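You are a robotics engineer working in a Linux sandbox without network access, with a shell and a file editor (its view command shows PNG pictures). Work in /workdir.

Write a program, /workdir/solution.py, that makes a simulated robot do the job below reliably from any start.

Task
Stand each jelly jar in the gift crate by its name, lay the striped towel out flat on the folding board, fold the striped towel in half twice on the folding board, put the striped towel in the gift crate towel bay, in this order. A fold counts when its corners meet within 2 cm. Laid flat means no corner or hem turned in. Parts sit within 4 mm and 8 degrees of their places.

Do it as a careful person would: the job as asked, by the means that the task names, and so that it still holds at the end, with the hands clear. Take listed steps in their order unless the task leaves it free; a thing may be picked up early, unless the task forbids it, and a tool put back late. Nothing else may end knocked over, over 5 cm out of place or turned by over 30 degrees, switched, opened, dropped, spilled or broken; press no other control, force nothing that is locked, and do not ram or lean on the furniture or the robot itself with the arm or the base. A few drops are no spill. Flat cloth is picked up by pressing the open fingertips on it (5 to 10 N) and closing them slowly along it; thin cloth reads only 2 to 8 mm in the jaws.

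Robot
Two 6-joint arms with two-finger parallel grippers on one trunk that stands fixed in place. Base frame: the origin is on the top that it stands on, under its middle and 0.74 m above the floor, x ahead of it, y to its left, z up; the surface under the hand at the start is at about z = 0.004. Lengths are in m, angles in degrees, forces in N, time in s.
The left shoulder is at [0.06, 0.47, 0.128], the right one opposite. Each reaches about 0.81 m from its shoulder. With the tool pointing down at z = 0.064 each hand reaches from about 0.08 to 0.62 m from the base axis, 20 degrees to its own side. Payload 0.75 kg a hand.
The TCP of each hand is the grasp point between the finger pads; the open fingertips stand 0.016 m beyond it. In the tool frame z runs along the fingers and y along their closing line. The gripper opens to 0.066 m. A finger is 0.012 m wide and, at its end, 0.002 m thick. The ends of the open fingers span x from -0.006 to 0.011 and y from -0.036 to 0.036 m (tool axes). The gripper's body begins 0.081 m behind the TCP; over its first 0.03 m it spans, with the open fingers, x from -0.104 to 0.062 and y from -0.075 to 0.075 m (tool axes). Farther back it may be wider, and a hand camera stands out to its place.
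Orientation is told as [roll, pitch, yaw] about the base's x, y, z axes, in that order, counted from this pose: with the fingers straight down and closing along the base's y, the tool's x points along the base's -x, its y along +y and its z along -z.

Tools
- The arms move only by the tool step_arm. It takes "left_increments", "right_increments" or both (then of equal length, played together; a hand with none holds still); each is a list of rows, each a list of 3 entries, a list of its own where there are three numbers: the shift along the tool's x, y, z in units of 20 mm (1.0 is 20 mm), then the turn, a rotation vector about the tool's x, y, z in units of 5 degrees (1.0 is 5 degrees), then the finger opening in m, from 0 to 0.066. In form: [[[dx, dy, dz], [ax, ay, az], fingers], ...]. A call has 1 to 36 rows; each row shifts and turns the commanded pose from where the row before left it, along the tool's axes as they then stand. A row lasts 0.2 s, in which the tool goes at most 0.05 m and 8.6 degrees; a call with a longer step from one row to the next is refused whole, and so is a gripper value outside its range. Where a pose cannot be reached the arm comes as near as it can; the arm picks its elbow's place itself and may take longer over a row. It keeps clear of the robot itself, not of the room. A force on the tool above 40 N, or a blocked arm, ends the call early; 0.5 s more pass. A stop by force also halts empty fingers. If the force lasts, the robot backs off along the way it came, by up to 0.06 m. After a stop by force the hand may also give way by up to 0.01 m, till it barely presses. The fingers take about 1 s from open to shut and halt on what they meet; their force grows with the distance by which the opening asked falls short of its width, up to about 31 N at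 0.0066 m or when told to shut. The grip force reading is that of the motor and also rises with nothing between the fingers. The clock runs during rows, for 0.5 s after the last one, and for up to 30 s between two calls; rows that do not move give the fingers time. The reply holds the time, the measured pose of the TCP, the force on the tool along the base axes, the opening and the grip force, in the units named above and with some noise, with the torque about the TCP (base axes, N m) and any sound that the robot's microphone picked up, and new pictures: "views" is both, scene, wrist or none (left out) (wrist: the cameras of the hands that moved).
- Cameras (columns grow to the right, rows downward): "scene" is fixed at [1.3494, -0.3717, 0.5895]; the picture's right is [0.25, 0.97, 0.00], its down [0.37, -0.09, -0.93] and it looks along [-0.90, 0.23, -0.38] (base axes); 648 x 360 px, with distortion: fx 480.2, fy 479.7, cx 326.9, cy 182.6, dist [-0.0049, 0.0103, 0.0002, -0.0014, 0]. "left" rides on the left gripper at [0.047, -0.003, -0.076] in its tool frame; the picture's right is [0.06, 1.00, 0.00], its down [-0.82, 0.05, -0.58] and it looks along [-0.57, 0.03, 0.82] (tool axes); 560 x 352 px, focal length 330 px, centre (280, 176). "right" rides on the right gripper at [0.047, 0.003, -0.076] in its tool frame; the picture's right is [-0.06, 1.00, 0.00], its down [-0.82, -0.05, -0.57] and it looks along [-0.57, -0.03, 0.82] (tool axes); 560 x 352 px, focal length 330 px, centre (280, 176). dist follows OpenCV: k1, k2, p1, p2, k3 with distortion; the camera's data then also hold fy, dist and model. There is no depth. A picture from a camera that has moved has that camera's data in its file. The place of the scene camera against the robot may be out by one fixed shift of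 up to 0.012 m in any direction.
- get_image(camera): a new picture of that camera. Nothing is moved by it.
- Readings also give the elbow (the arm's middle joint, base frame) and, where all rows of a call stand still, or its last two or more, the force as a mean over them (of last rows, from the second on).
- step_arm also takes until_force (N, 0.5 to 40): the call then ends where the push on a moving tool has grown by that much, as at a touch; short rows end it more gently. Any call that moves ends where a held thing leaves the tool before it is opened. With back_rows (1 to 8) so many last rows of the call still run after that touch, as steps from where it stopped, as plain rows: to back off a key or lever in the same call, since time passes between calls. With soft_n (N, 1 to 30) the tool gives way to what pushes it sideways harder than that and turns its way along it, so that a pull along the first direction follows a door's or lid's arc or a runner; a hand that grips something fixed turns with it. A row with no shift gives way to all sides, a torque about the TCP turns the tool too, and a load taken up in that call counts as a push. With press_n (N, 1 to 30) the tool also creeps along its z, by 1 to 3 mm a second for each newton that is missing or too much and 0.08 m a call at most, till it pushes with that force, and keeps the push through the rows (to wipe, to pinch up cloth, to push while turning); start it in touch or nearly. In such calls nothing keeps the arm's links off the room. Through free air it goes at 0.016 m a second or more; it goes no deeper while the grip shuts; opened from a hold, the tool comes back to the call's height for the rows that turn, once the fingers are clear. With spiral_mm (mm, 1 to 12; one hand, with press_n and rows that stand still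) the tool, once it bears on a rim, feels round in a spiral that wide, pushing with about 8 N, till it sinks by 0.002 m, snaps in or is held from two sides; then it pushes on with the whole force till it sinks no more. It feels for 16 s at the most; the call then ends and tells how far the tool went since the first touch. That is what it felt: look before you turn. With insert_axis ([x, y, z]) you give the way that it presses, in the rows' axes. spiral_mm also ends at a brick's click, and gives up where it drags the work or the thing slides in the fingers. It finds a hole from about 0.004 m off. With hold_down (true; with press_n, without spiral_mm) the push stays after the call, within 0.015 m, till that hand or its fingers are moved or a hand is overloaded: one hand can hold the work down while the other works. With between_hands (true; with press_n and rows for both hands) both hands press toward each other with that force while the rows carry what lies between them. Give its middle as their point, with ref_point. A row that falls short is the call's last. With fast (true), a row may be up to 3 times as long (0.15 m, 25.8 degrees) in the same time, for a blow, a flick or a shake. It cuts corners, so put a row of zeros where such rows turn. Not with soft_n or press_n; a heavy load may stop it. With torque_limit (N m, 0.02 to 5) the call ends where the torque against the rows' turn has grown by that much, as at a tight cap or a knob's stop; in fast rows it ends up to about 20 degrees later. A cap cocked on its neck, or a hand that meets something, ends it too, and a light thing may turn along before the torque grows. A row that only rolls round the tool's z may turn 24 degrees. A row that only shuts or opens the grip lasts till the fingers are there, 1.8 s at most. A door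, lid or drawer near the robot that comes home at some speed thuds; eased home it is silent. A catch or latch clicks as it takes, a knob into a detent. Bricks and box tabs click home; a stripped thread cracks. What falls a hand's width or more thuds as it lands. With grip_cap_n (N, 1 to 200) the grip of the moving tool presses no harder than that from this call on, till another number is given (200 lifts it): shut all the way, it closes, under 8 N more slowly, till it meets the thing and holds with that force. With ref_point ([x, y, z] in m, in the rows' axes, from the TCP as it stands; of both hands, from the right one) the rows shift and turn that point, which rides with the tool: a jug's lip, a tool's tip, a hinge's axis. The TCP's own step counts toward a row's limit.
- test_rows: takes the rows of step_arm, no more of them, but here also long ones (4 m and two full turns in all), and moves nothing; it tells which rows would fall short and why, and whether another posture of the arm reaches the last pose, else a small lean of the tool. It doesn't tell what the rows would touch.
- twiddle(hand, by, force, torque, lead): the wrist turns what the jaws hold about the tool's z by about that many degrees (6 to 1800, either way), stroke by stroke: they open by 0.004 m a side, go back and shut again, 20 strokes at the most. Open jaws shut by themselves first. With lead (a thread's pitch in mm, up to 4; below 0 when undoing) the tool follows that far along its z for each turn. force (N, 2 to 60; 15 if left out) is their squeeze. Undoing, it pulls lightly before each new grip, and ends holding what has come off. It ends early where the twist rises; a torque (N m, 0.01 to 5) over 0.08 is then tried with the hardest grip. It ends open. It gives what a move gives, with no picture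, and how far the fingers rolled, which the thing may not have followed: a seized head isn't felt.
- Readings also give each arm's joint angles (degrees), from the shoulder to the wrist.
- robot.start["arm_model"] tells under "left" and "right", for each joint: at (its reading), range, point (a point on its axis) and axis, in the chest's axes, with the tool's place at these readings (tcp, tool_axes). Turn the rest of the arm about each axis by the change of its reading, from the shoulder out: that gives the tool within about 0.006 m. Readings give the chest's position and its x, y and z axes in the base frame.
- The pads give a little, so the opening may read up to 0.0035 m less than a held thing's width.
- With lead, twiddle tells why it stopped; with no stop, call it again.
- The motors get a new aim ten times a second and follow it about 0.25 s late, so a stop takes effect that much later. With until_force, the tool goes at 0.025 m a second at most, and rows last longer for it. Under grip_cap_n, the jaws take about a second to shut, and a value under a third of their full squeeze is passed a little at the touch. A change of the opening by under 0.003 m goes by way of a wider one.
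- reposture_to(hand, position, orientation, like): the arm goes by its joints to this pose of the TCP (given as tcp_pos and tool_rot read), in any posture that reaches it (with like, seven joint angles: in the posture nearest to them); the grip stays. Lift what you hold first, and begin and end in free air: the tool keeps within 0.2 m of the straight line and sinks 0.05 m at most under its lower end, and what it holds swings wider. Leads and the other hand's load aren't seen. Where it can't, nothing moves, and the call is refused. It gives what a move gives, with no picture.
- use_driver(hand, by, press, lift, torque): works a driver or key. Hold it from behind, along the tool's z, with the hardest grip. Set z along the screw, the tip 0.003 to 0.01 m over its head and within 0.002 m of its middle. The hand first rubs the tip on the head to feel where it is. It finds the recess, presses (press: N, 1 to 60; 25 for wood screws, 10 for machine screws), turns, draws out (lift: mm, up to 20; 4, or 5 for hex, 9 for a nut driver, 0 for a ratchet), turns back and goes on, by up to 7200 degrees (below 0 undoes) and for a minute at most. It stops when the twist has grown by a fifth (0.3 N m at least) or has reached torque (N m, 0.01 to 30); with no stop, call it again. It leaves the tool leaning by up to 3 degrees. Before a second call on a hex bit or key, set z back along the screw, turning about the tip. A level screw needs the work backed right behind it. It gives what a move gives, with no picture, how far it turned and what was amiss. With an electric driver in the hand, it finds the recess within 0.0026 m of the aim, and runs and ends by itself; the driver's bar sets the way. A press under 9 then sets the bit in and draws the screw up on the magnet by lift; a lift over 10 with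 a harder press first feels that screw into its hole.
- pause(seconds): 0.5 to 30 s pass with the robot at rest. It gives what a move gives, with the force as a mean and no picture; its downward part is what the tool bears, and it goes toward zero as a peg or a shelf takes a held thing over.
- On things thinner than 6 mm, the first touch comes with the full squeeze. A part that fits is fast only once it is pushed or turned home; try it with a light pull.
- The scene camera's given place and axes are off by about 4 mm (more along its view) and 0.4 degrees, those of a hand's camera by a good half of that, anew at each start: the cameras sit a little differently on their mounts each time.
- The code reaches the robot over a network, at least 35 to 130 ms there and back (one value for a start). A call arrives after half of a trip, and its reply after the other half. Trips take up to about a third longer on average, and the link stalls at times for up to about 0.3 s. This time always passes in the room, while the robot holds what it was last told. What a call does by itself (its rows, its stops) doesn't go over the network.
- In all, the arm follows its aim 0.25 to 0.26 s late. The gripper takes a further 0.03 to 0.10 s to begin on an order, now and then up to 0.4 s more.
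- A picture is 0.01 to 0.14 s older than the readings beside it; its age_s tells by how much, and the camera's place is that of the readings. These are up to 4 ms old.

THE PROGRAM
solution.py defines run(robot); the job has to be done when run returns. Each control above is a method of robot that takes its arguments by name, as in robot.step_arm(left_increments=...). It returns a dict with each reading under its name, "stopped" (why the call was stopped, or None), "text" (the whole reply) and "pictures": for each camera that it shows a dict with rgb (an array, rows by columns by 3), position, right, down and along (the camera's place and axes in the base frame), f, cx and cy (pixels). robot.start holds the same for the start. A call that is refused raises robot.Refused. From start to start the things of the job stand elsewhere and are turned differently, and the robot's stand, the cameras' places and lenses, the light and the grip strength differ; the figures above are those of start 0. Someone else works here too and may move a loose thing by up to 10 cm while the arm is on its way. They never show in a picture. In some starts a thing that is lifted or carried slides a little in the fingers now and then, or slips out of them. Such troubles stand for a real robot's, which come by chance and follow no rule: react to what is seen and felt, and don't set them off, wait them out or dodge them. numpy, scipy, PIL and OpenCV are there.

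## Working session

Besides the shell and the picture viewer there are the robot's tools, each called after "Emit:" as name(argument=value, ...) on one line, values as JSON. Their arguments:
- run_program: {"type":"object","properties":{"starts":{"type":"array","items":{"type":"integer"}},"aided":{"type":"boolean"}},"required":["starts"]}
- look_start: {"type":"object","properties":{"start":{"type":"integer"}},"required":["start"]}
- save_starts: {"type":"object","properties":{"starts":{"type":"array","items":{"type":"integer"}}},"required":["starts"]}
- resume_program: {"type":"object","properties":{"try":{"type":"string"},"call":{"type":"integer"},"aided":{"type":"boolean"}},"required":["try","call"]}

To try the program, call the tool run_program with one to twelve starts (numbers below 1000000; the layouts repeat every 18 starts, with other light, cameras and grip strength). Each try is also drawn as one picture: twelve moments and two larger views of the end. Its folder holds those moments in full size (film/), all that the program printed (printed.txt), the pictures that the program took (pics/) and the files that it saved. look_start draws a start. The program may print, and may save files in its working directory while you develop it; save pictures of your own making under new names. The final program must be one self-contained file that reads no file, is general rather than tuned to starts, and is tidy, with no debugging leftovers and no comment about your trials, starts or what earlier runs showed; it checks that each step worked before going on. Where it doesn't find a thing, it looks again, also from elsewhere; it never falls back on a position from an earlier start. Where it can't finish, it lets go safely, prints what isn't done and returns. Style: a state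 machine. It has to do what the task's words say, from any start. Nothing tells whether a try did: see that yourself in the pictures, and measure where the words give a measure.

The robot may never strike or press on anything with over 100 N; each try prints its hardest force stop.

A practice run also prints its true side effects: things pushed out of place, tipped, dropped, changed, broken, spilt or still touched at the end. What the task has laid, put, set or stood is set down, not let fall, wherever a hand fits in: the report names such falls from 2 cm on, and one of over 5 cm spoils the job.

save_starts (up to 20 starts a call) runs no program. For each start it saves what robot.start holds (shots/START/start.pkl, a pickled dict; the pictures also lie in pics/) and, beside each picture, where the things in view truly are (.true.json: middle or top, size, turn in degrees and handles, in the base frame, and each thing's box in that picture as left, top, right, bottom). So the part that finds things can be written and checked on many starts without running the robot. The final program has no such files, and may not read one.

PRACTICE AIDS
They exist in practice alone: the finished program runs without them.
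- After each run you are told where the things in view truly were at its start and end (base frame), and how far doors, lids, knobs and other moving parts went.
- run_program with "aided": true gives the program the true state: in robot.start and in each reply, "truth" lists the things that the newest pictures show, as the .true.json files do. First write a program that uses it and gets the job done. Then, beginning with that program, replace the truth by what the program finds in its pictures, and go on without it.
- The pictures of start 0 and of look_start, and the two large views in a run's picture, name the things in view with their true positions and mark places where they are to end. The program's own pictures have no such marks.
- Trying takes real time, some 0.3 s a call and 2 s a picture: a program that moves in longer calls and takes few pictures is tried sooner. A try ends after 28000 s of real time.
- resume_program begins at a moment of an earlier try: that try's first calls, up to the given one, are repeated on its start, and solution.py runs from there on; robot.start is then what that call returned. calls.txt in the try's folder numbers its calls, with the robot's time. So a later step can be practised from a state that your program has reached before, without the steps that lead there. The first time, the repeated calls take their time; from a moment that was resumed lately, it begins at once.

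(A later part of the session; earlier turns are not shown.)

```bash
cd /workdir/dev; cat parts/80_job.py parts/40_outline.py; cat build.py; cat lab.py; cat x6.py; cat common.py
```

```text
# ---------------------------------------------------------------- the job

class Job:
    """The state machine. Each state does one thing, checks what came of it and names the next state."""

    # How often each state may be entered, and what is still not done in it.
    STEPS = ("stand the jars in the crate", "lay the towel flat", "fold the towel twice", "put the towel in the bay")
    STATES = {"survey": (3, 0), "jars": (24, 0), "spread": (80, 1), "fold_lengthwise": (12, 2),
              "check_strip": (30, 2), "fold_across": (18, 2), "check_pack": (24, 2), "stow": (14, 3), "take_out": (8, 1), "check": (4, 3)}

    def __init__(self, robot):
        self.rig = Rig(robot)
        self.board = self.jar_work = self.cloth = self.spreader = self.folder = None
        self.likely = None      # where to look for the towel first
        self.box = None         # the rectangle round the towel, flat or folded

    def survey(self):
        """Find the board, and calibrate both arms on it."""
        rig = self.rig
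        for arm in rig.arms:
            rig.park(arm)
        views = [rig.look()]
        board = find_board(views[0]) or find_board(rig.look(rig.right))
        if board is None:
            raise Trouble("the folding board is not seen")
        plans = {rig.left: [(-105, 0, 0.35, 0.1), (-75, 15, 0.35, 0), (-60, 0, 0.42, 0.1)],
                 rig.right: [(-15, -25, 0.35, 0), (90, 15, 0.35, -0.05), (150, -35, 0.35, -0.05)]}
        for arm, plan in plans.items():
            rig.make_way(arm)
            for yaw, lean, distance, aside in plan:
                rig.travel(arm, arm.viewpoint(at_height(board.place([0, aside]), BOARD_TOP), yaw, lean, distance))
                views.append(rig.look(arm))
            arm.fingers = finger_mask(views[-len(plan):])
        self.board, agreeing = calibrate(rig, views, board)
        dbg('board', self.board, agreeing)  # DBG
        if np.median(agreeing) < 40:
            raise Trouble("the board's edges are not seen clearly")
        self.jar_work, self.cloth = Jars(rig, self.board), Cloth(rig, self.board)
        self.spreader, self.folder = Spreader(self.cloth), Folder(self.cloth)
        self.likely = self.board.place([0.05, -0.29])
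        return "jars"

    def jars(self):
        """Stand one more jar in the crate."""
        work = self.jar_work
        if work.crate is None:
            work.survey_crate()
        if work.to_do:
            work.search()
            work.move_one()
        return "jars" if work.to_do else "spread"

    def spread(self):
        """Handle the towel once, unless it is seen to lie flat on the board."""
        outline = self.cloth.find(self.likely)
        self.likely = self.board.centre
        self.box = self.spreader.handle(outline)
        return "fold_lengthwise" if self.box else "spread"

    def measure(self, outline, size):
        """Keep the folded towel's rectangle. Tells whether it has this size, with no layer standing out."""
        self.box = Rectangle(outline) if outline.area > 0.012 else None
        dbg('RESULT', size, pairs(self.rig), self.box and ('| size', self.box.size, 'gaps', self.box.gaps.round(3), 'dent %.3f' % self.box.dents.max(), self.box.frame))  # DBG
        return bool(self.box) and (abs(self.box.size - size) < self.TOLERANCE).all()

    TOLERANCE = 0.022

    def fold_lengthwise(self):
        self.likely = self.box.frame.centre
        return "check_strip" if self.folder.fold_lengthwise(self.box) else "spread"

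    def check_strip(self):
        self.rig.make_way(self.rig.right)
        outline = self.cloth.overview(self.board.place([-0.06, 0.005]), distance=0.42)
        return "fold_across" if self.measure(outline, TOWEL / [2, 1]) else "spread"

    def fold_across(self):
        if self.folder.make_room(self.box, -1) or not self.folder.fold_across(self.box):
            return "check_strip"
        self.likely = self.rig.right.goal.at[:2] + [0.01, -0.11]
        return "check_pack"

    def check_pack(self):
        self.rig.make_way(self.rig.right)
        outline = self.cloth.overview(self.likely, distance=0.28)
        return "stow" if self.measure(outline, TOWEL / 2) else "spread"

    def stow(self):
        self.likely = self.box.frame.centre
        if self.folder.make_room(self.box, 1):
            return "check_pack"
        self.rig.make_way(self.rig.left)
        held = self.folder.lift(self.box)
        if not held:
            return "check_pack"
        return "check" if self.folder.stow(held, self.jar_work.crate) else "take_out"

    def in_bay(self):
        return self.cloth.overview(self.jar_work.crate.place(BAY), self.rig.left, 0.3, (0,))

    def take_out(self):
        """Bring a towel that does not lie well in the bay back to the board."""
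        outline, crate = self.in_bay(), self.jar_work.crate
        if (abs(crate.local(outline.points)) < CRATE_HALF).all(axis=1).sum() < 300:
            return "spread"
        self.folder.take_out(outline, crate)
        return "take_out"

    def check(self):
        """See that the towel lies folded in its bay and that all jars still stand."""
        if not self.measure(self.in_bay(), TOWEL / 2):
            return "take_out"
        self.jar_work.survey_crate()
        return "jars" if self.jar_work.to_do else "done"

    def free_hands(self):
        """Set down whatever is held, and take the hands out of the way."""
        for arm in self.rig.arms:
            if self.jar_work and self.jar_work.holds(arm):
                self.jar_work.set_down(arm)
        if self.cloth:
            self.cloth.put_down(self.rig.arms)
        for arm in sorted(self.rig.arms, key=lambda arm: -arm.side * arm.goal.at[1]):
            self.rig.go(arm, Goal(at_height(arm.goal.at, max(arm.goal.at[2], 0.12))))
            self.rig.park(arm)


def run(robot):
    job, state, entered = Job(robot), "survey", Counter()
    while state != "done":
        most, step = job.STATES[state]
        entered[state] += 1
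        if entered[state] > most:
            print("Giving up. Not done:", "; ".join(job.STEPS[step:]))
            break
        try:
            dbg('STATE', state, robot.t)  # DBG
            if job.stop(state): break  # DBG
            state = getattr(job, state)()
        except (Trouble, robot.Refused) as trouble:
            print(f"Trouble in {state}: {trouble}")
            dbg(_tb.format_exc())  # DBG
            job.free_hands()
            state = state if state in ("survey", "jars", "take_out") else "take_out" if step == 3 else "spread"
    job.free_hands()
# ---------------------------------------------------------------- seeing the towel

# A point of the outline that sticks out. `flaw` tells in degrees how far it is from a true corner of the
# towel, which is square and has one edge, the long one, along the stripes.
Tip = namedtuple("Tip", "at inward angle flaw long_edge")


def finger_mask(views):
    """The pixels that the open fingers cover: those that are dark in all these views of one hand."""
    dark = np.max([view.rgb.max(axis=2) for view in views], axis=0) < 95
    return cv2.dilate(cv2.morphologyEx(np.uint8(dark), cv2.MORPH_OPEN, disc(2)), disc(5)) > 0


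def biggest_part(mask, counted):
    """The connected part of a mask that has the most counted cells, without holes."""
    parts, count = ndimage.label(mask)
    if not count:
        return np.zeros(mask.shape, bool)
    return ndimage.binary_fill_holes(parts == 1 + np.bincount(parts[counted], minlength=2)[1:].argmax())


def stripes_in(rgb, where):
    """Heading of the stripes in a raster, and how well they agree on it (0 to 1)."""
    whiteness = ndimage.gaussian_filter(np.minimum((rgb[..., 0] + 4) / (rgb[..., 2] + 4), 1), 1.0)
    along_rows, along_columns = (slope[where] for slope in np.gradient(whiteness))
    slopes = (along_rows + 1j * along_columns) ** 2
    return np.degrees(np.angle(slopes.sum())) / 2 + 90, abs(slopes.sum()) / max(abs(slopes).sum(), 1e-9)


class Hanging:
    """The towel as the scene camera sees it hang from the hands, on the upright plane (y, z) through them."""

    def __init__(self, view, hands):
        middle = np.mean(hands, axis=0)
        grid = Grid((middle[1], middle[2] / 2 + 0.02), (0.2, middle[2] / 2), 0.002)
        points = np.insert(grid.points(), 0, middle[0], axis=-1)
        self.rgb = view.colours(view.project(points))
        red, green, blue = np.moveaxis(ndimage.gaussian_filter(self.rgb, (1, 1, 0)), -1, 0)
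        before_pole = abs(unit((points - view.at)[..., :2]) @ [view.at[1], -view.at[0]]) < 0.022
        blue = (blue > np.where(before_pole, 1.9, 1.15) * red + 6) & (blue > green)
        joined = cv2.morphologyEx(np.uint8(blue), cv2.MORPH_CLOSE, disc(7)) > 0
        self.mask = joined & biggest_part(cv2.dilate(np.uint8(joined), disc(13)), blue)
        y, z = grid.place(np.argwhere(self.mask)).T
        self.length = middle[2] - z.min(initial=middle[2]) + 0.012         # with the white hem
        self.sag = middle[2] - z[abs(y - middle[1]) < 0.015].max(initial=0.0)
        self.stripes = wrap(stripes_in(self.rgb, cv2.erode(np.uint8(self.mask), disc(5)) > 0)[0], 180)


class Outline:
    """The towel as seen from above, from one or more views. Where views overlap, the first counts."""

    def __init__(self, views, centre, half=0.35, z=BOARD_TOP + 0.002, cell=0.001):
        self.grid = Grid(centre, half, cell)
        self.rgb = np.zeros(self.grid.shape + (3,), np.float32)
        self.seen = np.zeros(self.grid.shape, bool)
        for view in views:
            pixels = view.project(at_height(self.grid.points(), z)).astype(np.float32)
            free = np.pad(np.ones(np.subtract(view.rgb.shape[:2], 4), np.uint8), 2)
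            if view.arm and view.opening != SHUT:
                free[view.arm.fingers] = 0
            new = (cv2.remap(free, pixels, None, cv2.INTER_NEAREST) > 0) & ~self.seen
            self.rgb[new] = view.colours(pixels)[new]
            self.seen |= new
        red, green, blue = np.moveaxis(self.rgb + 4, -1, 0)
        self.blue = self.seen & (blue > 1.25 * red) & (blue > 1.05 * green) & (blue > 35)
        self.blue = cv2.morphologyEx(np.uint8(self.blue), cv2.MORPH_OPEN, disc(1)) > 0
        from_blue = ndimage.distance_transform_edt(~self.blue) * cell
        table = (from_blue > 0.01) & (from_blue < 0.04) & is_table(self.rgb)
        palest_table = np.percentile((blue / red)[table], 98) if table.sum() > 50 else 0.0
        white = self.seen & (blue > max(0.76, palest_table + 0.05) * red) & (blue > 70)
        cloth = np.uint8(self.blue | (white & (from_blue < 0.01)))
        cloth = cv2.morphologyEx(cloth, cv2.MORPH_CLOSE, disc(round(0.003 / cell)))
        self.mask = biggest_part(cloth, self.blue)
        self.area = self.mask.sum() * cell ** 2
        self.points = self.grid.place(np.argwhere(self.mask))
        self.hidden = ndimage.distance_transform_edt(self.seen) * cell     # distance to what is not seen

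    def border(self):
        """The outline's points in order, and whether each is a true edge rather than the end of the view."""
        contours, _ = cv2.findContours(np.uint8(self.mask), cv2.RETR_EXTERNAL, cv2.CHAIN_APPROX_NONE)
        index = max(contours, key=len)[:, 0, ::-1]
        return self.grid.place(index), self.hidden[tuple(index.T)] > 0.004

    def edge(self, corner, inward, along):
        """How far inward of a corner's place lies the edge that leads `along` from there. None if it is not seen."""
        steps = np.arange(-0.035, 0.03, 0.001)
        lanes = corner + np.arange(0.012, 0.085, 0.002)[:, None, None] * along + steps[:, None] * inward
        cloth, wood = (self.grid.read(mask, lanes) > 0.5 for mask in (self.mask, is_wood(self.rgb) & ~self.mask))
        found = steps[4:][np.nonzero(wood[:, :-4] & ~cloth[:, 3:-1] & cloth[:, 4:])[1]]
        return np.median(found) - 0.0005 if len(found) > 8 else None

    def stripes(self, point, radius):
        near = length(self.grid.points() - point) < radius
        return stripes_in(self.rgb, near & (cv2.erode(np.uint8(self.mask), disc(4)) > 0))

    def tips(self, radius=0.025):
        """The corners of the outline, best first."""
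        if self.area < 0.001:
            return []
        points, true_edge = self.border()
        kernel = disc(round(radius / self.grid.cell)).astype(np.float32)
        cover = cv2.filter2D(np.float32(self.mask | ~self.seen), -1, kernel / kernel.sum())
        angles = 360 * self.grid.read(cover, points)
        sharpest = ndimage.minimum_filter1d(angles, round(1.6 * radius / self.grid.cell), mode="wrap")
        tips = []
        for i in sorted(np.flatnonzero((angles == sharpest) & (angles < 155) & true_edge), key=angles.__getitem__):
            if all(length(points[i] - tip.at) > 0.02 for tip in tips):
                tips.append(self.tip(np.roll(points, -i, axis=0)))
        return sorted(tips, key=lambda tip: tip.flaw)

    def tip(self, points):
        """The tip at the first of the outline's points, from the straight lines of its two edges."""
        middles, ways, bends = [], [], []
        for side in (points[:60], points[:-61:-1]):
            away = np.maximum.accumulate(length(side - points[0]))
            edge = side[(away > 0.006) & (away < 0.036)] if away[-1] > 0.012 else side
            way, across = np.linalg.svd(edge - edge.mean(axis=0), full_matrices=False)[2]
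            middles.append(edge.mean(axis=0))
            ways.append(way * np.sign(way @ (middles[-1] - points[0])))
            bends.append(np.std(edge @ across))
        angle = abs(wrap(heading(ways[0]) - heading(ways[1])))
        at = middles[0] + ways[0] * np.linalg.lstsq(np.transpose([ways[0], -ways[1]]), middles[1] - middles[0])[0][0]
        blunt = length(at - points[0])
        at = at if blunt < 0.006 else points[0]
        inward = unit(unit(middles[0] - at) + unit(middles[1] - at))
        stripes, clear = self.stripes(at + 0.02 * inward, 0.028)
        askew = [abs(wrap(heading(way) - stripes, 180)) for way in ways]
        flaw = 0.7 * abs(angle - 90) + min(askew) + 60 * (1 - clear) + 5000 * sum(bends) + 1000 * min(blunt, 0.01)
        return Tip(at, inward, angle, flaw, ways[int(np.argmin(askew))])
"""build.py [exp]: concatenates parts into solution.py; with an experiment file it adds the debug wrapper."""
import glob,sys,os
D=os.path.dirname(os.path.abspath(__file__))
def core(): return "\n\n".join(open(f).read() for f in sorted(glob.glob(D+'/parts/*.py')))
if __name__=='__main__':
    s=core(); open(D+'/core.py','w').write(s)
    if len(sys.argv)>1 and sys.argv[1]!='final':
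        s+="\n\n"+open(D+'/debug.py').read()+"\n\n"+open(D+'/'+sys.argv[1]).read()
    if sys.argv[1:]==['final']: s=''.join(l for l in s.splitlines(True) if '# DBG' not in l)
    if len(sys.argv)>1:
        compile(s,'solution.py','exec'); open(D+'/../solution.py','w').write(s); print(len(s.splitlines()),'lines')
exec(open('/workdir/dev/common.py').read())
def pop():
    q=open('/workdir/dev/queue.txt').read().split('\n'); open('/workdir/dev/queue.txt','w').write('\n'.join(q[1:])); return q[0]
def mm(a): return (np.asarray(a)*1e3).round().astype(int).tolist()
class Lab:
    def __init__(s,robot,name):
        s.rig=Rig(robot); s.board=restore(s.rig,name); s.L,s.R=s.rig.arms; s.cloth=Cloth(s.rig,s.board); s.F=Folder(s.cloth); s.C=None; s.eye=None
    def see(s,tag,cam=0):
        s.rig.look(s.eye if cam==0 else cam); C=true_corners(s.rig); t=s.rig.robot.truth['striped towel']
        line='%s t%.0f %s | top %.0f open %.2f spread %.0f w %s'%(tag,s.rig.robot.t,' '.join(str(mm(c)).replace(' ','') for c in C),1e3*t['top_z'],t['lies_open'],1e3*max(length(a-b) for a in C for b in C),[round(a.width*1e3,1) for a in s.rig.arms if a.width<0.02])
        dbg('SEE',line); print(line); s.C=C; return C
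def lab(name):
    def run(robot):
        cmd=pop(); print(cmd); dbg(cmd); s=Lab(robot,name if isinstance(name,str) else name()); t=_time.time()
        eval(cmd,globals(),dict(s=s)); print('real %.0f'%(_time.time()-t), _time.strftime('%H:%M:%S'))
    return harness(run)
def strip(s):
    C=s.C; a,b=(C[0]+C[1])[:2]/2,(C[2]+C[3])[:2]/2
    if a[1]<b[1]: a,b=b,a
    u=unit(a-b); n=toward(heading(u)-90); n=n*np.sign(n@(np.array(s.rig.robot.truth['striped towel']['centre'][:2])-(a+b)/2))
    return a,b,u,n
def wedge(tip,way,lean,opening,hand):
    "pose whose lower fingertip is at tip, pointing toward way"
    up=at_height(np.cos(np.radians(lean))*toward(way),np.sin(np.radians(lean)))
    return Goal(tip+opening/2*up,tool_axes(way+90*hand,lean,way),opening)
def outer(a,way):
    p=a.pose; y=p.axes[:,1]*np.sign(p.axes[:2,1]@toward(way)); return p.at-a.width/2*y
def plough(s,edges,lean,push,more,opening=0.066,force=2,end_lean=None):
    "edges: arm -> (point on the hem, way, hand)"
    rig=s.rig; base={a:BOARD_TOP for a in edges}; end_lean=lean if end_lean is None else end_lean
    W=lambda a,d,z=0,l=lean,o=opening:wedge(at_height(edges[a][0]+d*toward(edges[a][1]),base[a]+z),edges[a][1],l,o,edges[a][2])
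    rig.move({a:[W(a,-0.012,0.06)] for a in edges})
    rig.close_in({a:[W(a,-0.012,z) for z in(0.025,0.012,0.004)] for a in edges},0.15)
    rig.move({a:[Goal()] for a in edges},least_rows=4,press_n=force)
    info=lambda tag:[dbg(tag,'d %.1f z %.1f'%(1e3*(outer(a,edges[a][1])[:2]-edges[a][0])@toward(edges[a][1]),1e3*outer(a,edges[a][1])[2]),a.force,a.width) for a in edges]
    info('TOUCH')
    for a in edges: base[a]=outer(a,edges[a][1])[2]
    stop=rig.move({a:[W(a,push)] for a in edges},speed=0.03,press_n=force); info('PUSHED')
    for a in edges: base[a]=outer(a,edges[a][1])[2]; s.see(' pushed '+str(stop)[:20],a)
    rig.move({a:[W(a,push+more,0,end_lean,0.0)] for a in edges},least_rows=8,rest=2,press_n=force); info('SHUT')
    return base
def trials(s,L):
    rig,R=s.rig,s.R; s.see('start')
    for k in L:
        a,b,u,n=strip(s); way=heading(u); out=min(s.C[2][:2]@u,s.C[3][:2]@u)-b@u
        hem=b+0.045*n+0.7*out*u; print(k)
        plough(s,{R:(hem,way,-1)},*k); at=R.pose.at; axes=R.goal.axes
        rig.go(R,Goal(at+0.07*UP+at_height(0.02*u,0)),speed=0.1); s.see(' lifted',R)
        rig.go(R,Goal(at+0.008*UP),speed=0.1)
        g=wedge(at+0.006*UP-at_height(0.045*u,0),way,k[0],0.05,-1); rig.go(R,g,least_rows=6); rig.go(R,Goal(g.at+0.05*UP-at_height(0.02*u,0)),speed=0.1); s.see(' released',R)
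exec(open('/workdir/dev/lab.py').read())
class TB:
    def __init__(b,C):
        C=C[:,:2]; b.corners=np.array([C[np.argmin(C@d)] for d in ([1,1],[-1,1],[-1,-1],[1,-1])])
        b.along=unit(b.corners[2]+b.corners[3]-b.corners[0]-b.corners[1]); b.across=toward(heading(b.along)-90)
        b.tips=[Tip(c,*[None]*4) for c in b.corners]
def upto(s,style,lean,z=0.022,overhang=0.04,inset=0.04):
    rig,F=s.rig,s.F; F.STYLES=style*3; box=TB(s.see('start',None)); hems,ends={},{}
    for arm,(far,near) in zip(rig.arms,((2,3),(1,0))):
        side=-arm.side*box.along
        hems[arm]=Hem(box.corners[far],-box.across,side,inset,heading(side),0)
        ends[arm]=hems[arm]._replace(corner=box.corners[near]+0.01*box.across,way=box.across,lean=lean)
    hems=F.take(hems,0); starts={a:at_height(a.pose.at,0.016) for a in hems}
    ends={a:e._replace(aside=hems[a].aside) for a,e in ends.items()}
    def arc(arm,angle):
        way=ends[arm].place(overhang,z)-starts[arm]; cosine,sine=toward(angle)
        ln=np.interp(angle,[0,120],[-hems[arm].lean,ends[arm].lean])
        return Goal(starts[arm]+(1-cosine)/2*way+0.4*sine*length(way)*UP,ends[arm]._replace(lean=ln).axes())
    rig.move({a:[arc(a,t) for t in(50,90,120,150,180)] for a in hems},speed=0.09); rig.settle(list(hems),0.002,2)
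    s.see('down %s'%[mm(a.pose.at) for a in hems],s.R); return ends,overhang
def release(s,eo,stages):
    "stages: (leading fingertip gone, z, opening, lean share, rows, rest)"
    ends,o=eo; rig=s.rig
    for k,(gone,z,opening,share,rows,rest) in enumerate(stages):
        rig.move({a:[e._replace(lean=share*e.lean).goal(o-gone,z,opening)] for a,e in ends.items()},least_rows=rows,rest=rest)
        s.see(' stage %d'%k,s.L if k==len(stages)-1 else s.R)
        if k==0: rig.look(s.L)
    rig.look(s.R)
R1=[(0.004,0.022,0.06,1,4,4),(0.05,0.017,0.03,1,8,0),(0.07,0.07,0.03,0,4,0)]
run=lab('22_11')
def take2(s,hems,lean,opening,push,more,force=5,run_up=0.008):
    rig=s.rig
    hems={a:s.F.in_reach(a,h._replace(lean=lean),(-run_up,0.03,opening),(push,BOARD_TOP,opening)) for a,h in hems.items()}
    rig.move({a:[h.goal(-run_up,0.045,opening)] for a,h in hems.items()},speed=0.25)
    rig.close_in({a:[h.goal(-run_up,BOARD_TOP+z,opening) for z in(0.025,0.012,0.004)] for a,h in hems.items()},0.15)
    rig.move({a:[Goal()] for a in hems},least_rows=4,press_n=force); note(s.F,'TOUCH',hems)
    floor=lambda a:a.pose.at[2]-a.width/2*abs(a.pose.axes[2,1])
    d=lambda a:'%.0f'%(1e3*(outer(a,heading(hems[a].way))-hems[a].place(0,0))[:2]@hems[a].way)
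    if push>-run_up: rig.move({a:[h.goal(push,floor(a),opening)] for a,h in hems.items()},speed=0.025,press_n=force)
    out='pushed to '+' '.join(map(d,hems))
    rig.move({a:[h.goal(push+more,floor(a),SHUT)] for a,h in hems.items()},least_rows=int(3+opening*80),rest=2,press_n=force)
    print(out,'shut at',*map(d,hems),'w',[round(a.width*1e3,1) for a in hems],'aside',[h.aside for h in hems.values()])
    rig.move({a:[Goal(a.pose.at+0.02*UP,h.axes(),SHUT)] for a,h in hems.items()},speed=0.06)
    return hems
def trial(s,*P,lean=20,z=0.022,overhang=0.02,inset=0.04,**k):
    rig,F=s.rig,s.F; box=TB(s.see('start',None)); hems,ends={},{}
    for arm,(far,near) in zip(rig.arms,((2,3),(1,0))):
        side=-arm.side*box.along
        hems[arm]=Hem(box.corners[far],-box.across,side,inset,heading(side),0)
        ends[arm]=hems[arm]._replace(corner=box.corners[near],way=box.across,lean=lean)
    hems=take2(s,hems,*P,**k); starts={a:at_height(a.pose.at,0.016) for a in hems}
    if not any(map(s.cloth.holds,hems)): return print('both missed')
    ends={a:e._replace(aside=hems[a].aside) for a,e in ends.items()}
    def arc(arm,angle):
        way=ends[arm].place(overhang,z)-starts[arm]; cosine,sine=toward(angle)
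        ln=np.interp(angle,[0,120],[-hems[arm].lean,ends[arm].lean])
        return Goal(starts[arm]+(1-cosine)/2*way+0.4*sine*length(way)*UP,ends[arm]._replace(lean=ln).axes())
    rig.move({a:[arc(a,t) for t in(50,90,120,150,180)] for a in hems},speed=0.1); rig.settle(list(hems),0.003,1)
    at={a:a.pose.at for a in hems}
    rig.look(s.L); s.see('down %s'%[mm(a.pose.at) for a in hems],s.R)
    rig.move({a:[Goal(e.place(overhang-0.004,z),None,0.018)] for a,e in ends.items()},rest=2)
    rig.move({a:[Goal(e.place(overhang-0.024,z+0.02))] for a,e in ends.items()},0.04)
    rig.move({a:[Goal(e.place(overhang-0.049,z+0.02),e.axes(0.5)),Goal(e.place(overhang-0.049,0.085),e.axes(0))] for a,e in ends.items()},0.07)
    C=s.see('end',None); print('OVERHANG',mm([at[s.L][0]-C[1][0],at[s.R][0]-C[2][0]]))
import os
START=int(os.getcwd().split('start')[-1].split('_')[0]) if 'start' in os.getcwd() else -1
def survey(rig):
    scene=rig.look(); board=find_board(scene); views=[scene]
    L,R=rig.left,rig.right
    rig.park(L,R)
    for arm,plan in((L,[(-105,0,.35,.1),(-75,15,.35,0),(-60,0,.42,.1)]),(R,[(-15,-25,.35,0),(90,15,.35,-.05),(150,-35,.35,-.05)])):
        for yaw,lean,dist,dy in plan:
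            rig.travel(arm,arm.viewpoint(at_height(board.place([0,dy]),BOARD_TOP),yaw,lean,dist)); views.append(rig.look(arm))
        if arm is L: rig.park(arm)
        arm.fingers=finger_mask(views[-3:])
    board,n=calibrate(rig,views,board)
    dbg('board',board,n)
    return board
def true_corners(rig):
    return np.array(rig.robot.truth['striped towel']['own_corners'])
def restore(rig,name):
    import glob,re
    r,s=name.split('_'); d=glob.glob('/workdir/runs/%03d_*start%s'%(int(r),s))[0]
    if os.path.exists(d+'/state.pkl'): st=_pickle.load(open(d+'/state.pkl','rb'))
    else:
        D=_pickle.load(open(d+'/dump.pkl','rb')); V=D['views']
        class W: pass
        def w(v): x=W(); x.rgb=cv2.imdecode(v['png'],1); return x
        m=re.search(r'board Frame\(centre=array\(\[(.*),(.*)\]\), yaw=np.float64\((.*?)\)',open(d+'/dbg.txt').read())
        st=dict(errors=V[-1]['errors'],fingers={n:finger_mask([w(v) for v in V if v['cam']==n][:3]) for n in('left','right')},board=([float(m[1]),float(m[2])],float(m[3])))
    for a in rig.arms:
        a.errors=st['errors'][a.name]; a.fingers=st['fingers'][a.name]; a.goal=a.pose; a.opening=SHUT if a.width<0.02 else a.width
    _pickle.dump(st,open('state.pkl','wb'))
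    return Frame(np.array(st['board'][0]),st['board'][1])
def pairs(rig):
    t=rig.robot.truth.get('striped towel')
    if not t: return ''
    C=true_corners(rig); d=lambda a,b:'%d-%d %s'%(a,b,((C[a]-C[b])*1e3).round().astype(int).tolist())
    return ' '.join(d(a,b) for a,b in((0,1),(3,2),(0,3),(1,2)))+' spread %.0f open %.2f top %.0f c0 %s'%(1e3*max(length(a-b) for a in C for b in C),t['lies_open'],1e3*t['top_z'],C[0].tolist())
def st(a): p=a.pose; return 'tilt %.2f z %.1f Fz %.1f Tx %.2f xy %s w %.1f'%(np.degrees(np.arcsin(p.axes[2,1])),p.at[2]*1e3,a.force[2],a.twist,p.at[:2].round(4),a.width*1e3)
def TRUE(rig,f):
    t=rig.robot.truth.get(f+' jelly jar'); return t and (t['centre'],t['tilt'],t['foot_top_z'])
def mm(a): return (np.asarray(a)*1e3).round().astype(int).tolist()
def note(F,tag,hems,look=False):
    rig=F.rig
    if look: rig.look(list(hems)[0])
    t=rig.robot.truth.get('striped towel'); C=true_corners(rig) if t else []
    for a,h in hems.items():
        p=a.pose; y=p.axes[:,1]*np.sign(p.axes[:2,1]@h.way); o=p.at-a.width/2*y
        dbg('NOTE',tag,a.name,'t%.0f'%rig.robot.t,'outer d %.1f z %.1f'%(1e3*(o-h.place(0,0))[:2]@h.way,1e3*o[2]),'w %.1f'%(a.width*1e3),'F',a.force,'at',mm(p.at),'corner',mm(h.corner),'aside',h.aside,'C',str(mm(C)).replace(' ',''))
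        rig.robot.log.append(dict(note=tag,arm=a.name,t=rig.robot.t,at=p.at,hem=tuple(h),width=a.width,C=C,force=a.force))
```

```bash
cd /workdir/dev; cat parts/50_cloth.py parts/60_spread.py; cat debug.py
```

```text
# ---------------------------------------------------------------- handling cloth

TOWEL = np.array([0.254, 0.354])        # across and along the stripes
CLOTH_TOP = BOARD_TOP + 0.002

# A pinch: its place, the way its ridge runs into the cloth, the shift of the hand while it closes, the
# opening that it starts from, and places that the hand has to reach afterwards without leaning farther.
Grip = namedtuple("Grip", "at inward shift opening route", defaults=(np.zeros(2), 0.052, ()))


def tip_grip(tip):
    """A pinch across a tip of any shape."""
    return Grip(tip.at + (0.038 if tip.flaw < 35 else 0.028) * tip.inward, tip.inward)


def corner_grip(tip, along):
    """A pinch that gathers the start of the corner's edge `along`, and leaves the rest of it where it lies."""
    across = unit(tip.inward - (tip.inward @ along) * along)
    return Grip(tip.at + 0.034 * along + 0.013 * across, across, 0.024 * along)


class Cloth:
    """Looking at the towel, pinching it, carrying it and letting it go."""

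    PINCH_FORCE, DRAG_FORCE = 7, 4
    MOST_LEAN = 22
    GATHERED = 0.06         # of an edge, by a corner grip

    def __init__(self, rig, board):
        self.rig, self.board = rig, board
        self.facing = {}        # hand -> its yaw less the heading from its pinch into the cloth
        self.shifts = {}        # hand -> its shift while it closed, in tool axes

    def view(self, target, arm, distance, yaws, least_lean=-35):
        pose = arm.vantage(at_height(target, CLOTH_TOP), distance, arm.by_least_turn(yaws), least_lean)
        self.rig.travel(arm, pose, OPEN)
        return self.rig.look(arm)

    def overview(self, target, arm=None, distance=0.47, yaws=(90, -90), least_lean=-35):
        """The towel's outline from high above a point, with the longer side of the view along y."""
        return Outline([self.view(target, arm or self.rig.right, distance, yaws, least_lean)], target)

    def find(self, likely):
        """The towel's whole outline, looked for where it is likely to lie and then all over its side of the table."""
        right = self.rig.right
        self.rig.make_way(right)
        for target in (likely, *self.board.place([[0, 0], [0.05, -0.3], [-0.05, 0.15], [0.05, -0.45], [-0.12, -0.2]])):
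            views = []
            for _ in range(3):
                beside = self.board.local(target)[1] < -0.17
                views.append(self.view(target, right, *((0.36, (0, 45, -45, 90)) if beside else (0.47, (90, -90)))))
                outline = Outline(views, target)
                if outline.area < 0.004:
                    break
                points, true_edge = outline.border()
                if true_edge.all():
                    return outline
                middle = (points.min(axis=0) + points.max(axis=0)) / 2
                target = middle + 0.05 * unit(points[~true_edge][np.sum(~true_edge) // 2] - middle)
            else:
                return outline
        raise Trouble("the towel is nowhere to be seen")

    def pinch_pose(self, arm, grip):
        """The pose for a pinch whose ridge runs into the cloth, or as nearly so as the arm reaches."""
        at = at_height(grip.at, BOARD_TOP)
        for askew in (0, 10, -10, 20, -20, 30, -30):
            yaw = min(heading(grip.inward) + askew + np.array([0, 180]), key=lambda yaw: abs(arm.roll(at, yaw)))
            most = self.MOST_LEAN if abs(askew) > 10 or len(grip.route) else 14
            poses = [arm.level(point, yaw, most) for point in (at, at + at_height(grip.shift, 0), *grip.route)]
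            if all(poses):
                return Pose(at, min(poses, key=lambda pose: -pose.axes[2, 2]).axes)
        return None

    def close_look(self, arm, tip, grip):
        """The same tip as the hand's camera sees it from close above. None if it is no longer there."""
        pose = self.pinch_pose(arm, grip)
        if pose is None:
            return None
        yaw, _ = yaw_and_lean(pose.axes)
        at = at_height((tip.at + grip.at) / 2 - 0.035 * toward(yaw), CLOTH_TOP) - 0.11 * pose.axes[:, 2]
        self.rig.travel(arm, arm.level(at, yaw, 40) or arm.upright(at, yaw), OPEN)
        outline = Outline([self.rig.look(arm)], tip.at, 0.1)
        same = [other for other in outline.tips() if length(other.at - tip.at) < 0.025 and other.inward @ tip.inward > 0.5]
        if same:
            return min(same, key=lambda other: length(other.at - tip.at))
        still_there = outline.area and length(outline.border()[0] - tip.at).min() < 0.015
        return tip if still_there else None

    def press(self, arms, force):
        """Press the open fingertips down, and tilt each hand little by little until both of them bear."""
        self.rig.move({arm: [Goal()] for arm in arms}, least_rows=5, press_n=force)
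        ways = {}
        for _ in range(7):
            bearing = [arm for arm in arms if arm in ways or arm.force[2] > 6]
            for arm in bearing:
                way = np.sign(arm.twist) if abs(arm.twist) > 0.12 else 0
                ways[arm] = way if ways.get(arm, way) == way else 0
            if len(bearing) == len(arms) and not any(ways.values()):
                return
            self.rig.move({arm: [Goal(None, arm.goal.axes @ turn(0, 0.7 * ways.get(arm, 0)))] for arm in arms},
                          rest=2, press_n=force)

    def come_down(self, poses, opening, heights=(0.028, 0.016, 0.007)):
        """Bring free hands from above to the last of these heights over their poses."""
        self.rig.move({arm: [Goal(*arm.upright(at_height(at, 0.07), yaw_and_lean(axes)[0]), opening)]
                       for arm, (at, axes) in poses.items()})
        self.rig.close_in({arm: [Goal(at + height * UP, axes) for height in heights] for arm, (at, axes) in poses.items()}, 0.15)

    def lift_off(self, arms):
        self.rig.move({arm: [arm.upright(arm.goal.at + 0.06 * UP, yaw_and_lean(arm.goal.axes)[0])] for arm in arms},
                      speed=0.12)

    def drag(self, spots, targets):
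        """Slide the cloth over the board with the shut fingertips pressed lightly on it."""
        poses = {}
        for arm, spot in spots.items():
            ends = [arm.level(at_height(end, BOARD_TOP), arm.bearing(spot), 50) for end in (spot, targets[arm])]
            if not all(ends):
                return False
            poses[arm] = Pose(ends[0].at, min(ends, key=lambda pose: -pose.axes[2, 2]).axes)
        self.come_down(poses, 0.008)
        self.rig.move({arm: [Goal()] for arm in spots}, least_rows=4, press_n=self.DRAG_FORCE)
        self.rig.move({arm: [Goal(at_height(targets[arm], arm.goal.at[2]))] for arm in spots}, speed=0.05,
                      press_n=self.DRAG_FORCE)
        dbg('DRAGGED', *(arm.pose.at - at_height(targets[arm], 0) for arm in spots))  # DBG
        self.lift_off(spots)
        return True

    def pinch(self, grips, force=PINCH_FORCE):
        """Press the open fingertips on the cloth and close them along it. Tells whether all hands hold."""
        rig, arms = self.rig, list(grips)
        poses = {arm: self.pinch_pose(arm, grip) for arm, grip in grips.items()}
        if not all(poses.values()):
            return False
        self.come_down(poses, grips[arms[0]].opening)
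        self.press(arms, force)
        dbg('PRESSED', *map(st, arms), *((arm.pose.at - poses[arm].at)[:2] for arm in arms))  # DBG
        closing = {arm: [Goal(arm.goal.at + at_height(grips[arm].shift, 0), None, SHUT)] for arm in arms}
        if rig.move(closing, least_rows=8, rest=2, press_n=force):
            rig.move({arm: [Goal(opening=SHUT)] for arm in arms}, rest=3)
        for arm in arms:
            self.facing[arm] = yaw_and_lean(poses[arm].axes)[0] - heading(grips[arm].inward)
            self.shifts[arm] = at_height(grips[arm].shift, 0) @ poses[arm].axes
        rig.move({arm: [Goal(arm.pose.at + 0.025 * UP, poses[arm].axes)] for arm in arms}, speed=0.08)
        return all(map(self.holds, arms))

    @staticmethod
    def holds(arm):
        return arm.opening == SHUT and arm.width > 0.0006

    def held(self, arm, at, inward):
        """The pose in which a hand's pinch is at this place with its cloth leading off toward `inward`."""
        roll = np.clip(arm.roll(at, inward + self.facing[arm]), -160, 160)
        return (at[2] < 0.03 and arm.level(at, arm.bearing(at) + roll, 35)) or arm.upright(at, arm.bearing(at) + roll)

    def carry(self, ways, speed=0.2):
        """Take each hand's pinch along its (x, y, z, inward) points. Tells whether all hands still hold."""
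        self.rig.move({arm: [self.held(arm, point[:3], point[3]) for point in way] for arm, way in ways.items()}, speed)
        return all(map(self.holds, ways))

    def release(self, arms):
        """Open and lift off, undoing the pinches so that the outer fingers draw the gathered cloth out."""
        shifts = {arm: at_height(arm.goal.axes @ self.shifts.pop(arm, np.zeros(3)), 0) for arm in arms}
        self.rig.move({arm: [Goal(arm.goal.at - shifts[arm], None, 0.05)] for arm in arms}, least_rows=5, rest=2)
        self.lift_off(arms)

    def put_down(self, arms):
        """Lower whatever the hands still hold onto the board and let go."""
        arms = [arm for arm in arms if arm.opening == SHUT]
        for arm in arms:
            if self.holds(arm):
                at = at_height(arm.goal.at, 0.02)
                at[0] = np.clip(at[0], *(self.board.centre[0] + np.array([-0.1, 0.08])))
                self.rig.go(arm, arm.upright(at, yaw_and_lean(arm.goal.axes)[0]), speed=0.15)
        if arms:
            self.release(arms)

    def take(self, wanted):
        """Look closely at each hand's (tip, way to grip it) and pinch it. Returns the tips, or None."""
        tips = {arm: self.close_look(arm, tip, grip(tip)) for arm, (tip, grip) in wanted.items()}
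        if not all(tips.values()):
            return None
        if self.pinch({arm: wanted[arm][1](tip) for arm, tip in tips.items()}):
            return tips
        self.put_down(list(tips))
        return None
# ---------------------------------------------------------------- spreading the towel

def edge_grip(way):
    """How to grip a corner so as to gather the start of its edge that leads about this way."""
    def grip(tip):
        edges = [toward(heading(tip.long_edge) + angle) for angle in (0, 90, 180, 270)]
        along = max(edges, key=lambda edge: edge @ way)
        return corner_grip(tip, along if tip.flaw < 35 and along @ way > 0.85 else way)
    return grip


class Rectangle:
    """The rectangle, square to the stripes, round a towel that lies open or folded."""

    def __init__(self, outline):
        yaw = wrap(outline.stripes(outline.points.mean(axis=0), 0.3)[0] - 90, 180)
        low, high = np.percentile(Frame(np.zeros(2), yaw).local(outline.points), [0.2, 99.8], axis=0)
        self.frame, self.size = Frame(Frame(np.zeros(2), yaw).place((low + high) / 2), yaw), high - low
        self.corners = self.frame.corners(self.size / 2)        # from near right round to near left
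        self.across, self.along = toward(yaw), toward(yaw + 90)
        tips = outline.tips()
        self.tips = [min(tips, key=lambda tip: length(tip.at - corner)) for corner in self.corners]
        self.gaps = np.array([length(tip.at - corner) for tip, corner in zip(self.tips, self.corners)])
        points, true_edge = outline.border()
        self.border = self.frame.local(points)
        self.dents = (self.size / 2 - abs(self.border)).min(axis=1)
        self.share, self.whole = outline.area / TOWEL.prod(), true_edge.mean() > 0.97

    def is_flat(self):
        """Whether it is the whole towel, with no corner or hem turned in."""
        return (self.whole and self.share > 0.955 and max(self.gaps.max(), self.dents.max()) < 0.012
                and (abs(self.size - TOWEL) < 0.01).all())

    def worse_side(self):
        """1 if the far long edge is the more turned in, -1 if the near one."""
        return np.sign(self.border[self.dents.argmax(), 0])

    def margin(self, frame, half):
        """How far it stays inside another rectangle."""
        return (half - abs(frame.local(self.corners))).min()


class Spreader:
    """Gets the towel from a heap to flat, one handling at a time.

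    However the towel hangs, its lowest point is a corner, and hung from that one it is the opposite corner.
    Held by those two and laid down it makes a triangle, which shows a third one. Held by a long edge it
    hangs, and lies, flat.
    """

    DIAGONAL = length(TOWEL)
    TIP_GRIP = 0.045        # of each edge, gathered by a pinch across a corner

    def __init__(self, cloth):
        self.cloth, self.rig, self.board = cloth, cloth.rig, cloth.board
        self.tried = []     # places of the tips that gave no hold
        self.draws = 0      # since it was last laid down
        self.relays = 0     # since it was last hung up
        self.place = Frame(self.board.place([np.clip(0.28 - self.board.centre[0], -0.012, 0), 0.008]), self.board.yaw)

    def hang(self, tip):
        """Lift the towel by this tip with the right hand. Returns how far it hangs down, or None."""
        cloth, right = self.cloth, self.rig.right
        if not cloth.take({right: (tip, tip_grip)}):
            self.tried.append(tip.at)
            return None
        self.tried, self.relays, inward = [], 0, heading(tip.inward)
        easy = min((90, -90), key=lambda way: abs(wrap(way - inward)))
        if not cloth.carry({right: [(*right.goal.at[:2], 0.12, inward), (0.3, -0.4, 0.33, inward), (0.29, -0.42, 0.455, easy)]}):
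            cloth.put_down([right])
            return None
        self.rig.go(right, Goal(), rest=3)
        return np.clip(Hanging(self.rig.look(), [right.pose.at]).length, 0.26, 0.39)

    def hand_over(self, hang):
        """Brush the hanging towel over the board so that its lowest tip trails, and take that with the left hand."""
        cloth, (left, right) = self.cloth, self.rig.arms
        x, y = 0.23, min(self.board.centre[1] + 0.19, 0.03)
        run = 0.27 + 0.65 * (hang - 0.25)
        path = [(0.0, max(hang + 0.03, 0.4)), (0.0, hang + 0.02), (0.12, hang - 0.035), (0.25, hang - 0.15), (run, 0.08)]
        if cloth.carry({right: [(x, y - gone, z, 90) for gone, z in path]}):
            self.rig.go(right, Goal(None, tool_axes(yaw_and_lean(right.goal.axes)[0], 25, 90)))
            expected = np.array([x, y - 0.07])
            for _ in range(2):
                tips = cloth.overview(expected, left, 0.28, (-90,), -10).tips()
                tips = [tip for tip in tips if length(tip.at - expected) < 0.13 and tip.inward[1] < -0.3
                        and tip.at[1] > y - run + 0.17 and cloth.pinch_pose(left, tip_grip(tip))]
                if tips and cloth.take({left: (max(tips, key=lambda tip: tip.at[1] - tip.flaw / 4000), tip_grip)}):
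                    return cloth.holds(right)
        return False

    def lay(self, holds, sense, depth, end):
        """Lay what hangs `depth` below both hands toward +x (1) or -x (-1), till the hands are at x = `end`.

        `holds` gives each hand's y and the heading of its ridge.
        """
        start = 0.145 if sense > 0 else min(end + depth + 0.08, 0.48)
        here = np.mean([arm.goal.at[0] for arm in holds])
        rise = [(here, max(0.12, self.rig.left.goal.at[2])), ((here + start) / 2, depth + 0.05), (start, depth + 0.04)]
        descent = [(start + 0.04 * (end - start), depth + 0.02), (start + 0.3 * (end - start), depth - 0.025),
                   (end - sense * 0.025, 0.035), (end, 0.013)]
        for path in (rise, descent):
            held = self.cloth.carry({arm: [(x, y, z, ridge) for x, z in path] for arm, (y, ridge) in holds.items()})
            if not held:
                return False
            self.rig.settle(list(holds), 0.003, 1)
            self.rig.look()  # DBG
        return True

    def open_diagonal(self):
        """Lay the towel as a triangle, trade the right corner for the long edge's other end, and lay it flat."""
        cloth, (left, right) = self.cloth, self.rig.arms
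        end, span = self.board.centre[1] + 0.165, self.DIAGONAL - 0.08
        if not cloth.carry({left: [(0.28, end, z, -90) for z in (0.14, 0.28)],
                            right: [(0.28, end - 0.21, z, 90) for z in (0.14, 0.28)]}):
            return False
        cloth.carry({right: [(0.28, end - 0.25, 0.28, 90)]}, 0.1)
        taut = self.rig.go(right, cloth.held(right, np.array([0.28, end - span, 0.28]), 90), until_force=12)
        holds = {left: (end, -90), right: (right.goal.at[1] + (0.015 if taut else 0), 90)}
        dbg('STRETCH', taut, end - holds[right][0], left.width, right.width)  # DBG
        # The flap whose long edge leads from the left hand has to come to lie on top.
        sense = -1 if Hanging(self.rig.look(), [left.pose.at, right.pose.at]).stripes > 0 else 1
        x = 0.19 if sense < 0 else 0.41
        if not self.lay(holds, sense, 0.21, x) or end - holds[right][0] < span - 0.06:
            return False
        cloth.release([right])
        expected = np.array([x - sense * 0.19, end - 0.25])
        for _ in range(2):
            tips = cloth.overview(np.array([0.3, end - 0.24]), distance=0.4).tips()
            tips = [tip for tip in tips if length(tip.at - expected) < 0.1]
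            apex = min(tips, key=lambda tip: tip.flaw + 500 * length(tip.at - expected), default=None)
            dbg('APEX', sense, expected, apex)  # DBG
            if apex is None:
                break
            if cloth.take({right: (apex, edge_grip(toward(heading(left.goal.at[:2] - apex.at) - 90 * sense)))}):
                return self.lay_flat(-sense, by_tip=True)
        return False

    def lay_flat(self, sense, by_tip=False):
        """Lay the towel by the long edge that the hands hold, somewhat beyond its place.

        Sliding it back from there draws out the hem, which tends to come down turned under.
        """
        cloth, (left, right) = self.cloth, self.rig.arms
        x, y = self.place.centre
        holds = {arm: (y + arm.side * (TOWEL[1] / 2 - 0.018), -90 * arm.side) for arm in (left, right)}
        if by_tip:
            holds[left] = (y + TOWEL[1] / 2 - self.TIP_GRIP, -90 - 35 * sense)
        depth = TOWEL[0] - (self.TIP_GRIP if by_tip else cloth.GATHERED)
        if not self.lay(holds, sense, depth, max(x + sense * (depth - TOWEL[0] / 2 + 0.085), 0.135)):
            return False
        cloth.release([left, right])
        self.draws = 0
        return True

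    def draw(self, box, side, beyond):
        """Draw the open towel by the corners of one long edge, and them apart, to so far beyond its place."""
        left, right = self.rig.arms
        tips = dict(zip((right, left), (box.tips[1], box.tips[2]) if side > 0 else (box.tips[0], box.tips[3])))
        spots = {arm: box.frame.local(tip.at) - [side * 0.018, arm.side * 0.02] for arm, tip in tips.items()}
        end = side * (box.size[0] / 2 + beyond - 0.012)
        targets = {arm: self.place.place([end, spot[1] + arm.side * 0.012]) for arm, spot in spots.items()}
        nearest = np.array([0.125, -np.inf])     # to the pole
        self.draws += 1
        return self.cloth.drag({arm: box.frame.place(spot) for arm, spot in spots.items()},
                               {arm: np.maximum(target, nearest) for arm, target in targets.items()})

    def smooth(self, box):
        """Take a turned-in edge out past the board's rim, which combs it open as the towel is drawn back."""
        astray = self.place.local(box.frame.centre)[0]
        if abs(astray) > 0.02 if box.is_flat() else box.worse_side() * astray > 0.035:
            return self.draw(box, -np.sign(astray), 0.0)
        return self.draw(box, box.worse_side(), 0.065)

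    def doubt(self, tip):
        return tip.flaw + 60 * sum(length(tip.at - at) < 0.03 for at in self.tried)

    def open_edge(self, tips):
        """The best pair of corners that show a whole long edge across the board, with the sense to lay it in."""
        left, right = self.rig.arms
        choices = []
        for a in tips:
            for b in tips:
                along = unit(a.at - b.at)
                across = toward(heading(along) - 90) * np.sign(a.inward @ toward(heading(along) - 90))
                fits = (0.28 < length(a.at - b.at) < 0.38 and along[1] > 0.6 and b.inward @ across > 0.2
                        and a.long_edge @ along < -0.8 and b.long_edge @ along > 0.8)
                wanted = {left: (a, edge_grip(across)), right: (b, edge_grip(across))}
                if fits and all(self.cloth.pinch_pose(arm, grip(tip)) for arm, (tip, grip) in wanted.items()):
                    choices.append((self.doubt(a) + self.doubt(b), wanted, -int(np.sign(across[0]))))
        return min((choice for choice in choices if choice[0] < 110), key=lambda choice: choice[0], default=[None] * 3)[1:]

    def handle(self, outline):
        """Do the most useful thing to the towel as it lies. Returns its rectangle if it is flat on the board already."""
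        cloth, (left, right) = self.cloth, self.rig.arms
        tips, share = outline.tips(), outline.area / TOWEL.prod()
        dbg('HANDLE', round(share, 2), [(t.at, round(t.flaw)) for t in tips])  # DBG
        if share > 0.72:
            box = Rectangle(outline)
            dbg('OPEN', box.frame, box.size, np.round(box.gaps, 3), 'dent %.3f' % box.dents.max(), box.worse_side(), box.whole, pairs(self.rig))  # DBG
            astray = length(box.corners - self.place.corners(box.size / 2)).max()
            room_beyond = BOARD_HALF[0] - self.board.local(box.corners)[:, 0].max()
            if box.is_flat() and astray < 0.03 and box.margin(self.board, BOARD_HALF) > 0.002 and room_beyond > 0.016:
                self.draws = self.relays = 0
                return box
            nearly = share > 0.82 and box.gaps.max() < 0.04 and self.draws < 3
            if (nearly or box.is_flat() and self.draws < 6) and abs(box.frame.yaw) < 25 and self.smooth(box):
                return None
        wanted, sense = self.open_edge(tips if share > 0.62 and self.relays < 2 else [])
        if wanted:
            self.relays += 1
            if not cloth.take(wanted):
                self.tried += [tip.at for tip, _ in wanted.values()]
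            elif not self.lay_flat(sense):
                cloth.put_down([left, right])
            return None
        tips = [tip for tip in tips if cloth.pinch_pose(right, tip_grip(tip))]
        if not tips:
            raise Trouble("no corner of the towel is in reach")
        middle = outline.points.mean(axis=0)
        hang = self.hang(min(tips, key=lambda tip: self.doubt(tip) - 500 * length(tip.at - middle)))
        dbg('HANG', hang)  # DBG
        if hang and not (self.hand_over(hang) and self.open_diagonal()):
            cloth.put_down([left, right])
        return None
import pickle as _pickle, time as _time, traceback as _tb, sys as _sys
np.set_printoptions(precision=4,suppress=True,linewidth=200)
_F=open('dbg.txt','w')
def dbg(*a):
    _F.write(' '.join(str(x) for x in a)+'\n'); _F.flush()
class Spy:
    def __init__(s,robot):
        s._r=robot; s.start=robot.start; s.Refused=robot.Refused; s.n=0; s.t=0; s.truth={}; s.log=[]; s.views=[]; s._take(robot.start)
    def _take(s,r):
        for t in r.get('truth',[]) or []: s.truth[t['name']]=t
        s.t=r.get('time',s.t)
    def __getattr__(s,name):
        f=getattr(s._r,name)
        def g(**kw):
            r=f(**kw); s.n+=1; s._take(r); s.last=r
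            fr=_sys._getframe(1); names=[]
            while fr and len(names)<3:
                if fr.f_code.co_name not in('move','go','look','<dictcomp>','<genexpr>','_look'): names.append(fr.f_code.co_name)
                fr=fr.f_back
            s.where='<'.join(names)
            if name=='get_image':
                t=s.truth.get('striped towel',{}) if r.get('truth') else {}
                dbg('#%d t%.0f PIC%d'%(s.n,s.t,len(s.views)),kw['camera'],s.where,t.get('own_corners',''),t.get('lies_open',''),t.get('top_z',''))
            else:
                hs=[h for h in('left','right') if h+'_increments' in kw or kw.get('hand')==h]
                dbg('#%d t%.0f'%(s.n,s.t),s.where,{k:v for k,v in kw.items() if 'incr' not in k and k!='views'} or '',*['%s%d %s %s F%s w%s'%(h[0].upper(),len(kw.get(h+'_increments',[])),r[h+'_tcp_pos'],r[h+'_tool_rot'],r[h+'_ft_force'],r[h+'_grip_width']) for h in hs],r['stopped'] or '',*[l for l in r['text'].split('\n') if not l.startswith(('time','left_','right_','chest','left joints','right joints')) and l!=r['stopped']])
            s.log.append({k:v for k,v in r.items() if k not in('pictures','text')})
            return r
        return g
_look0=Rig.look
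def _look(self,arm=None,*a,**k):
    v=_look0(self,arm,*a,**k); r=self.robot
    r.views.append(dict(n=r.n,t=r.t,where=r.where,cam=arm.name if arm else 'scene',png=cv2.imencode('.png',v.rgb)[1],view={k:(tuple(x) if k=='told' else x) for k,x in v.__dict__.items() if k not in('rgb','arm') and not k.startswith('_')},
        truth={t['name']:t for t in r.last.get('truth',[]) or []},poses={x.name:(*x.pose,x.width) for x in self.arms},errors={x.name:x.errors for x in self.arms}))
    return v
Rig.look=_look
def harness(fn):
    def run(robot):
        s=Spy(robot); t0=_time.time()
        try: fn(s)
        except Exception as e:
            dbg(_tb.format_exc()); print('EXC',repr(e))
        finally:
            dbg('real time',round(_time.time()-t0))
            _pickle.dump(dict(views=s.views,log=s.log,start={k:v for k,v in robot.start.items() if k!='pictures'}),open('dump.pkl','wb'))
    return run
def draw(o,name,pts=(),tips=True):
    im=np.uint8(o.rgb[...,::-1]).copy()
    cs,_=cv2.findContours(np.uint8(o.mask),cv2.RETR_EXTERNAL,cv2.CHAIN_APPROX_NONE); cv2.drawContours(im,cs,-1,(0,255,0),1)
    px=lambda p:tuple(int(round(x)) for x in o.grid.index(p)[::-1])
    for t in (o.tips() if tips else []):
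        cv2.line(im,px(t.at),px(t.at+0.025*t.inward),(0,0,255),2); cv2.line(im,px(t.at),px(t.at+0.03*t.long_edge),(0,255,255),2); cv2.putText(im,'%d'%t.flaw,px(t.at-0.02*t.inward),0,0.6,(255,0,255),2)
    for p in pts: cv2.circle(im,px(np.asarray(p)),5,(0,255,255),2)
    cv2.imwrite('o_%s.png'%name,im)
```

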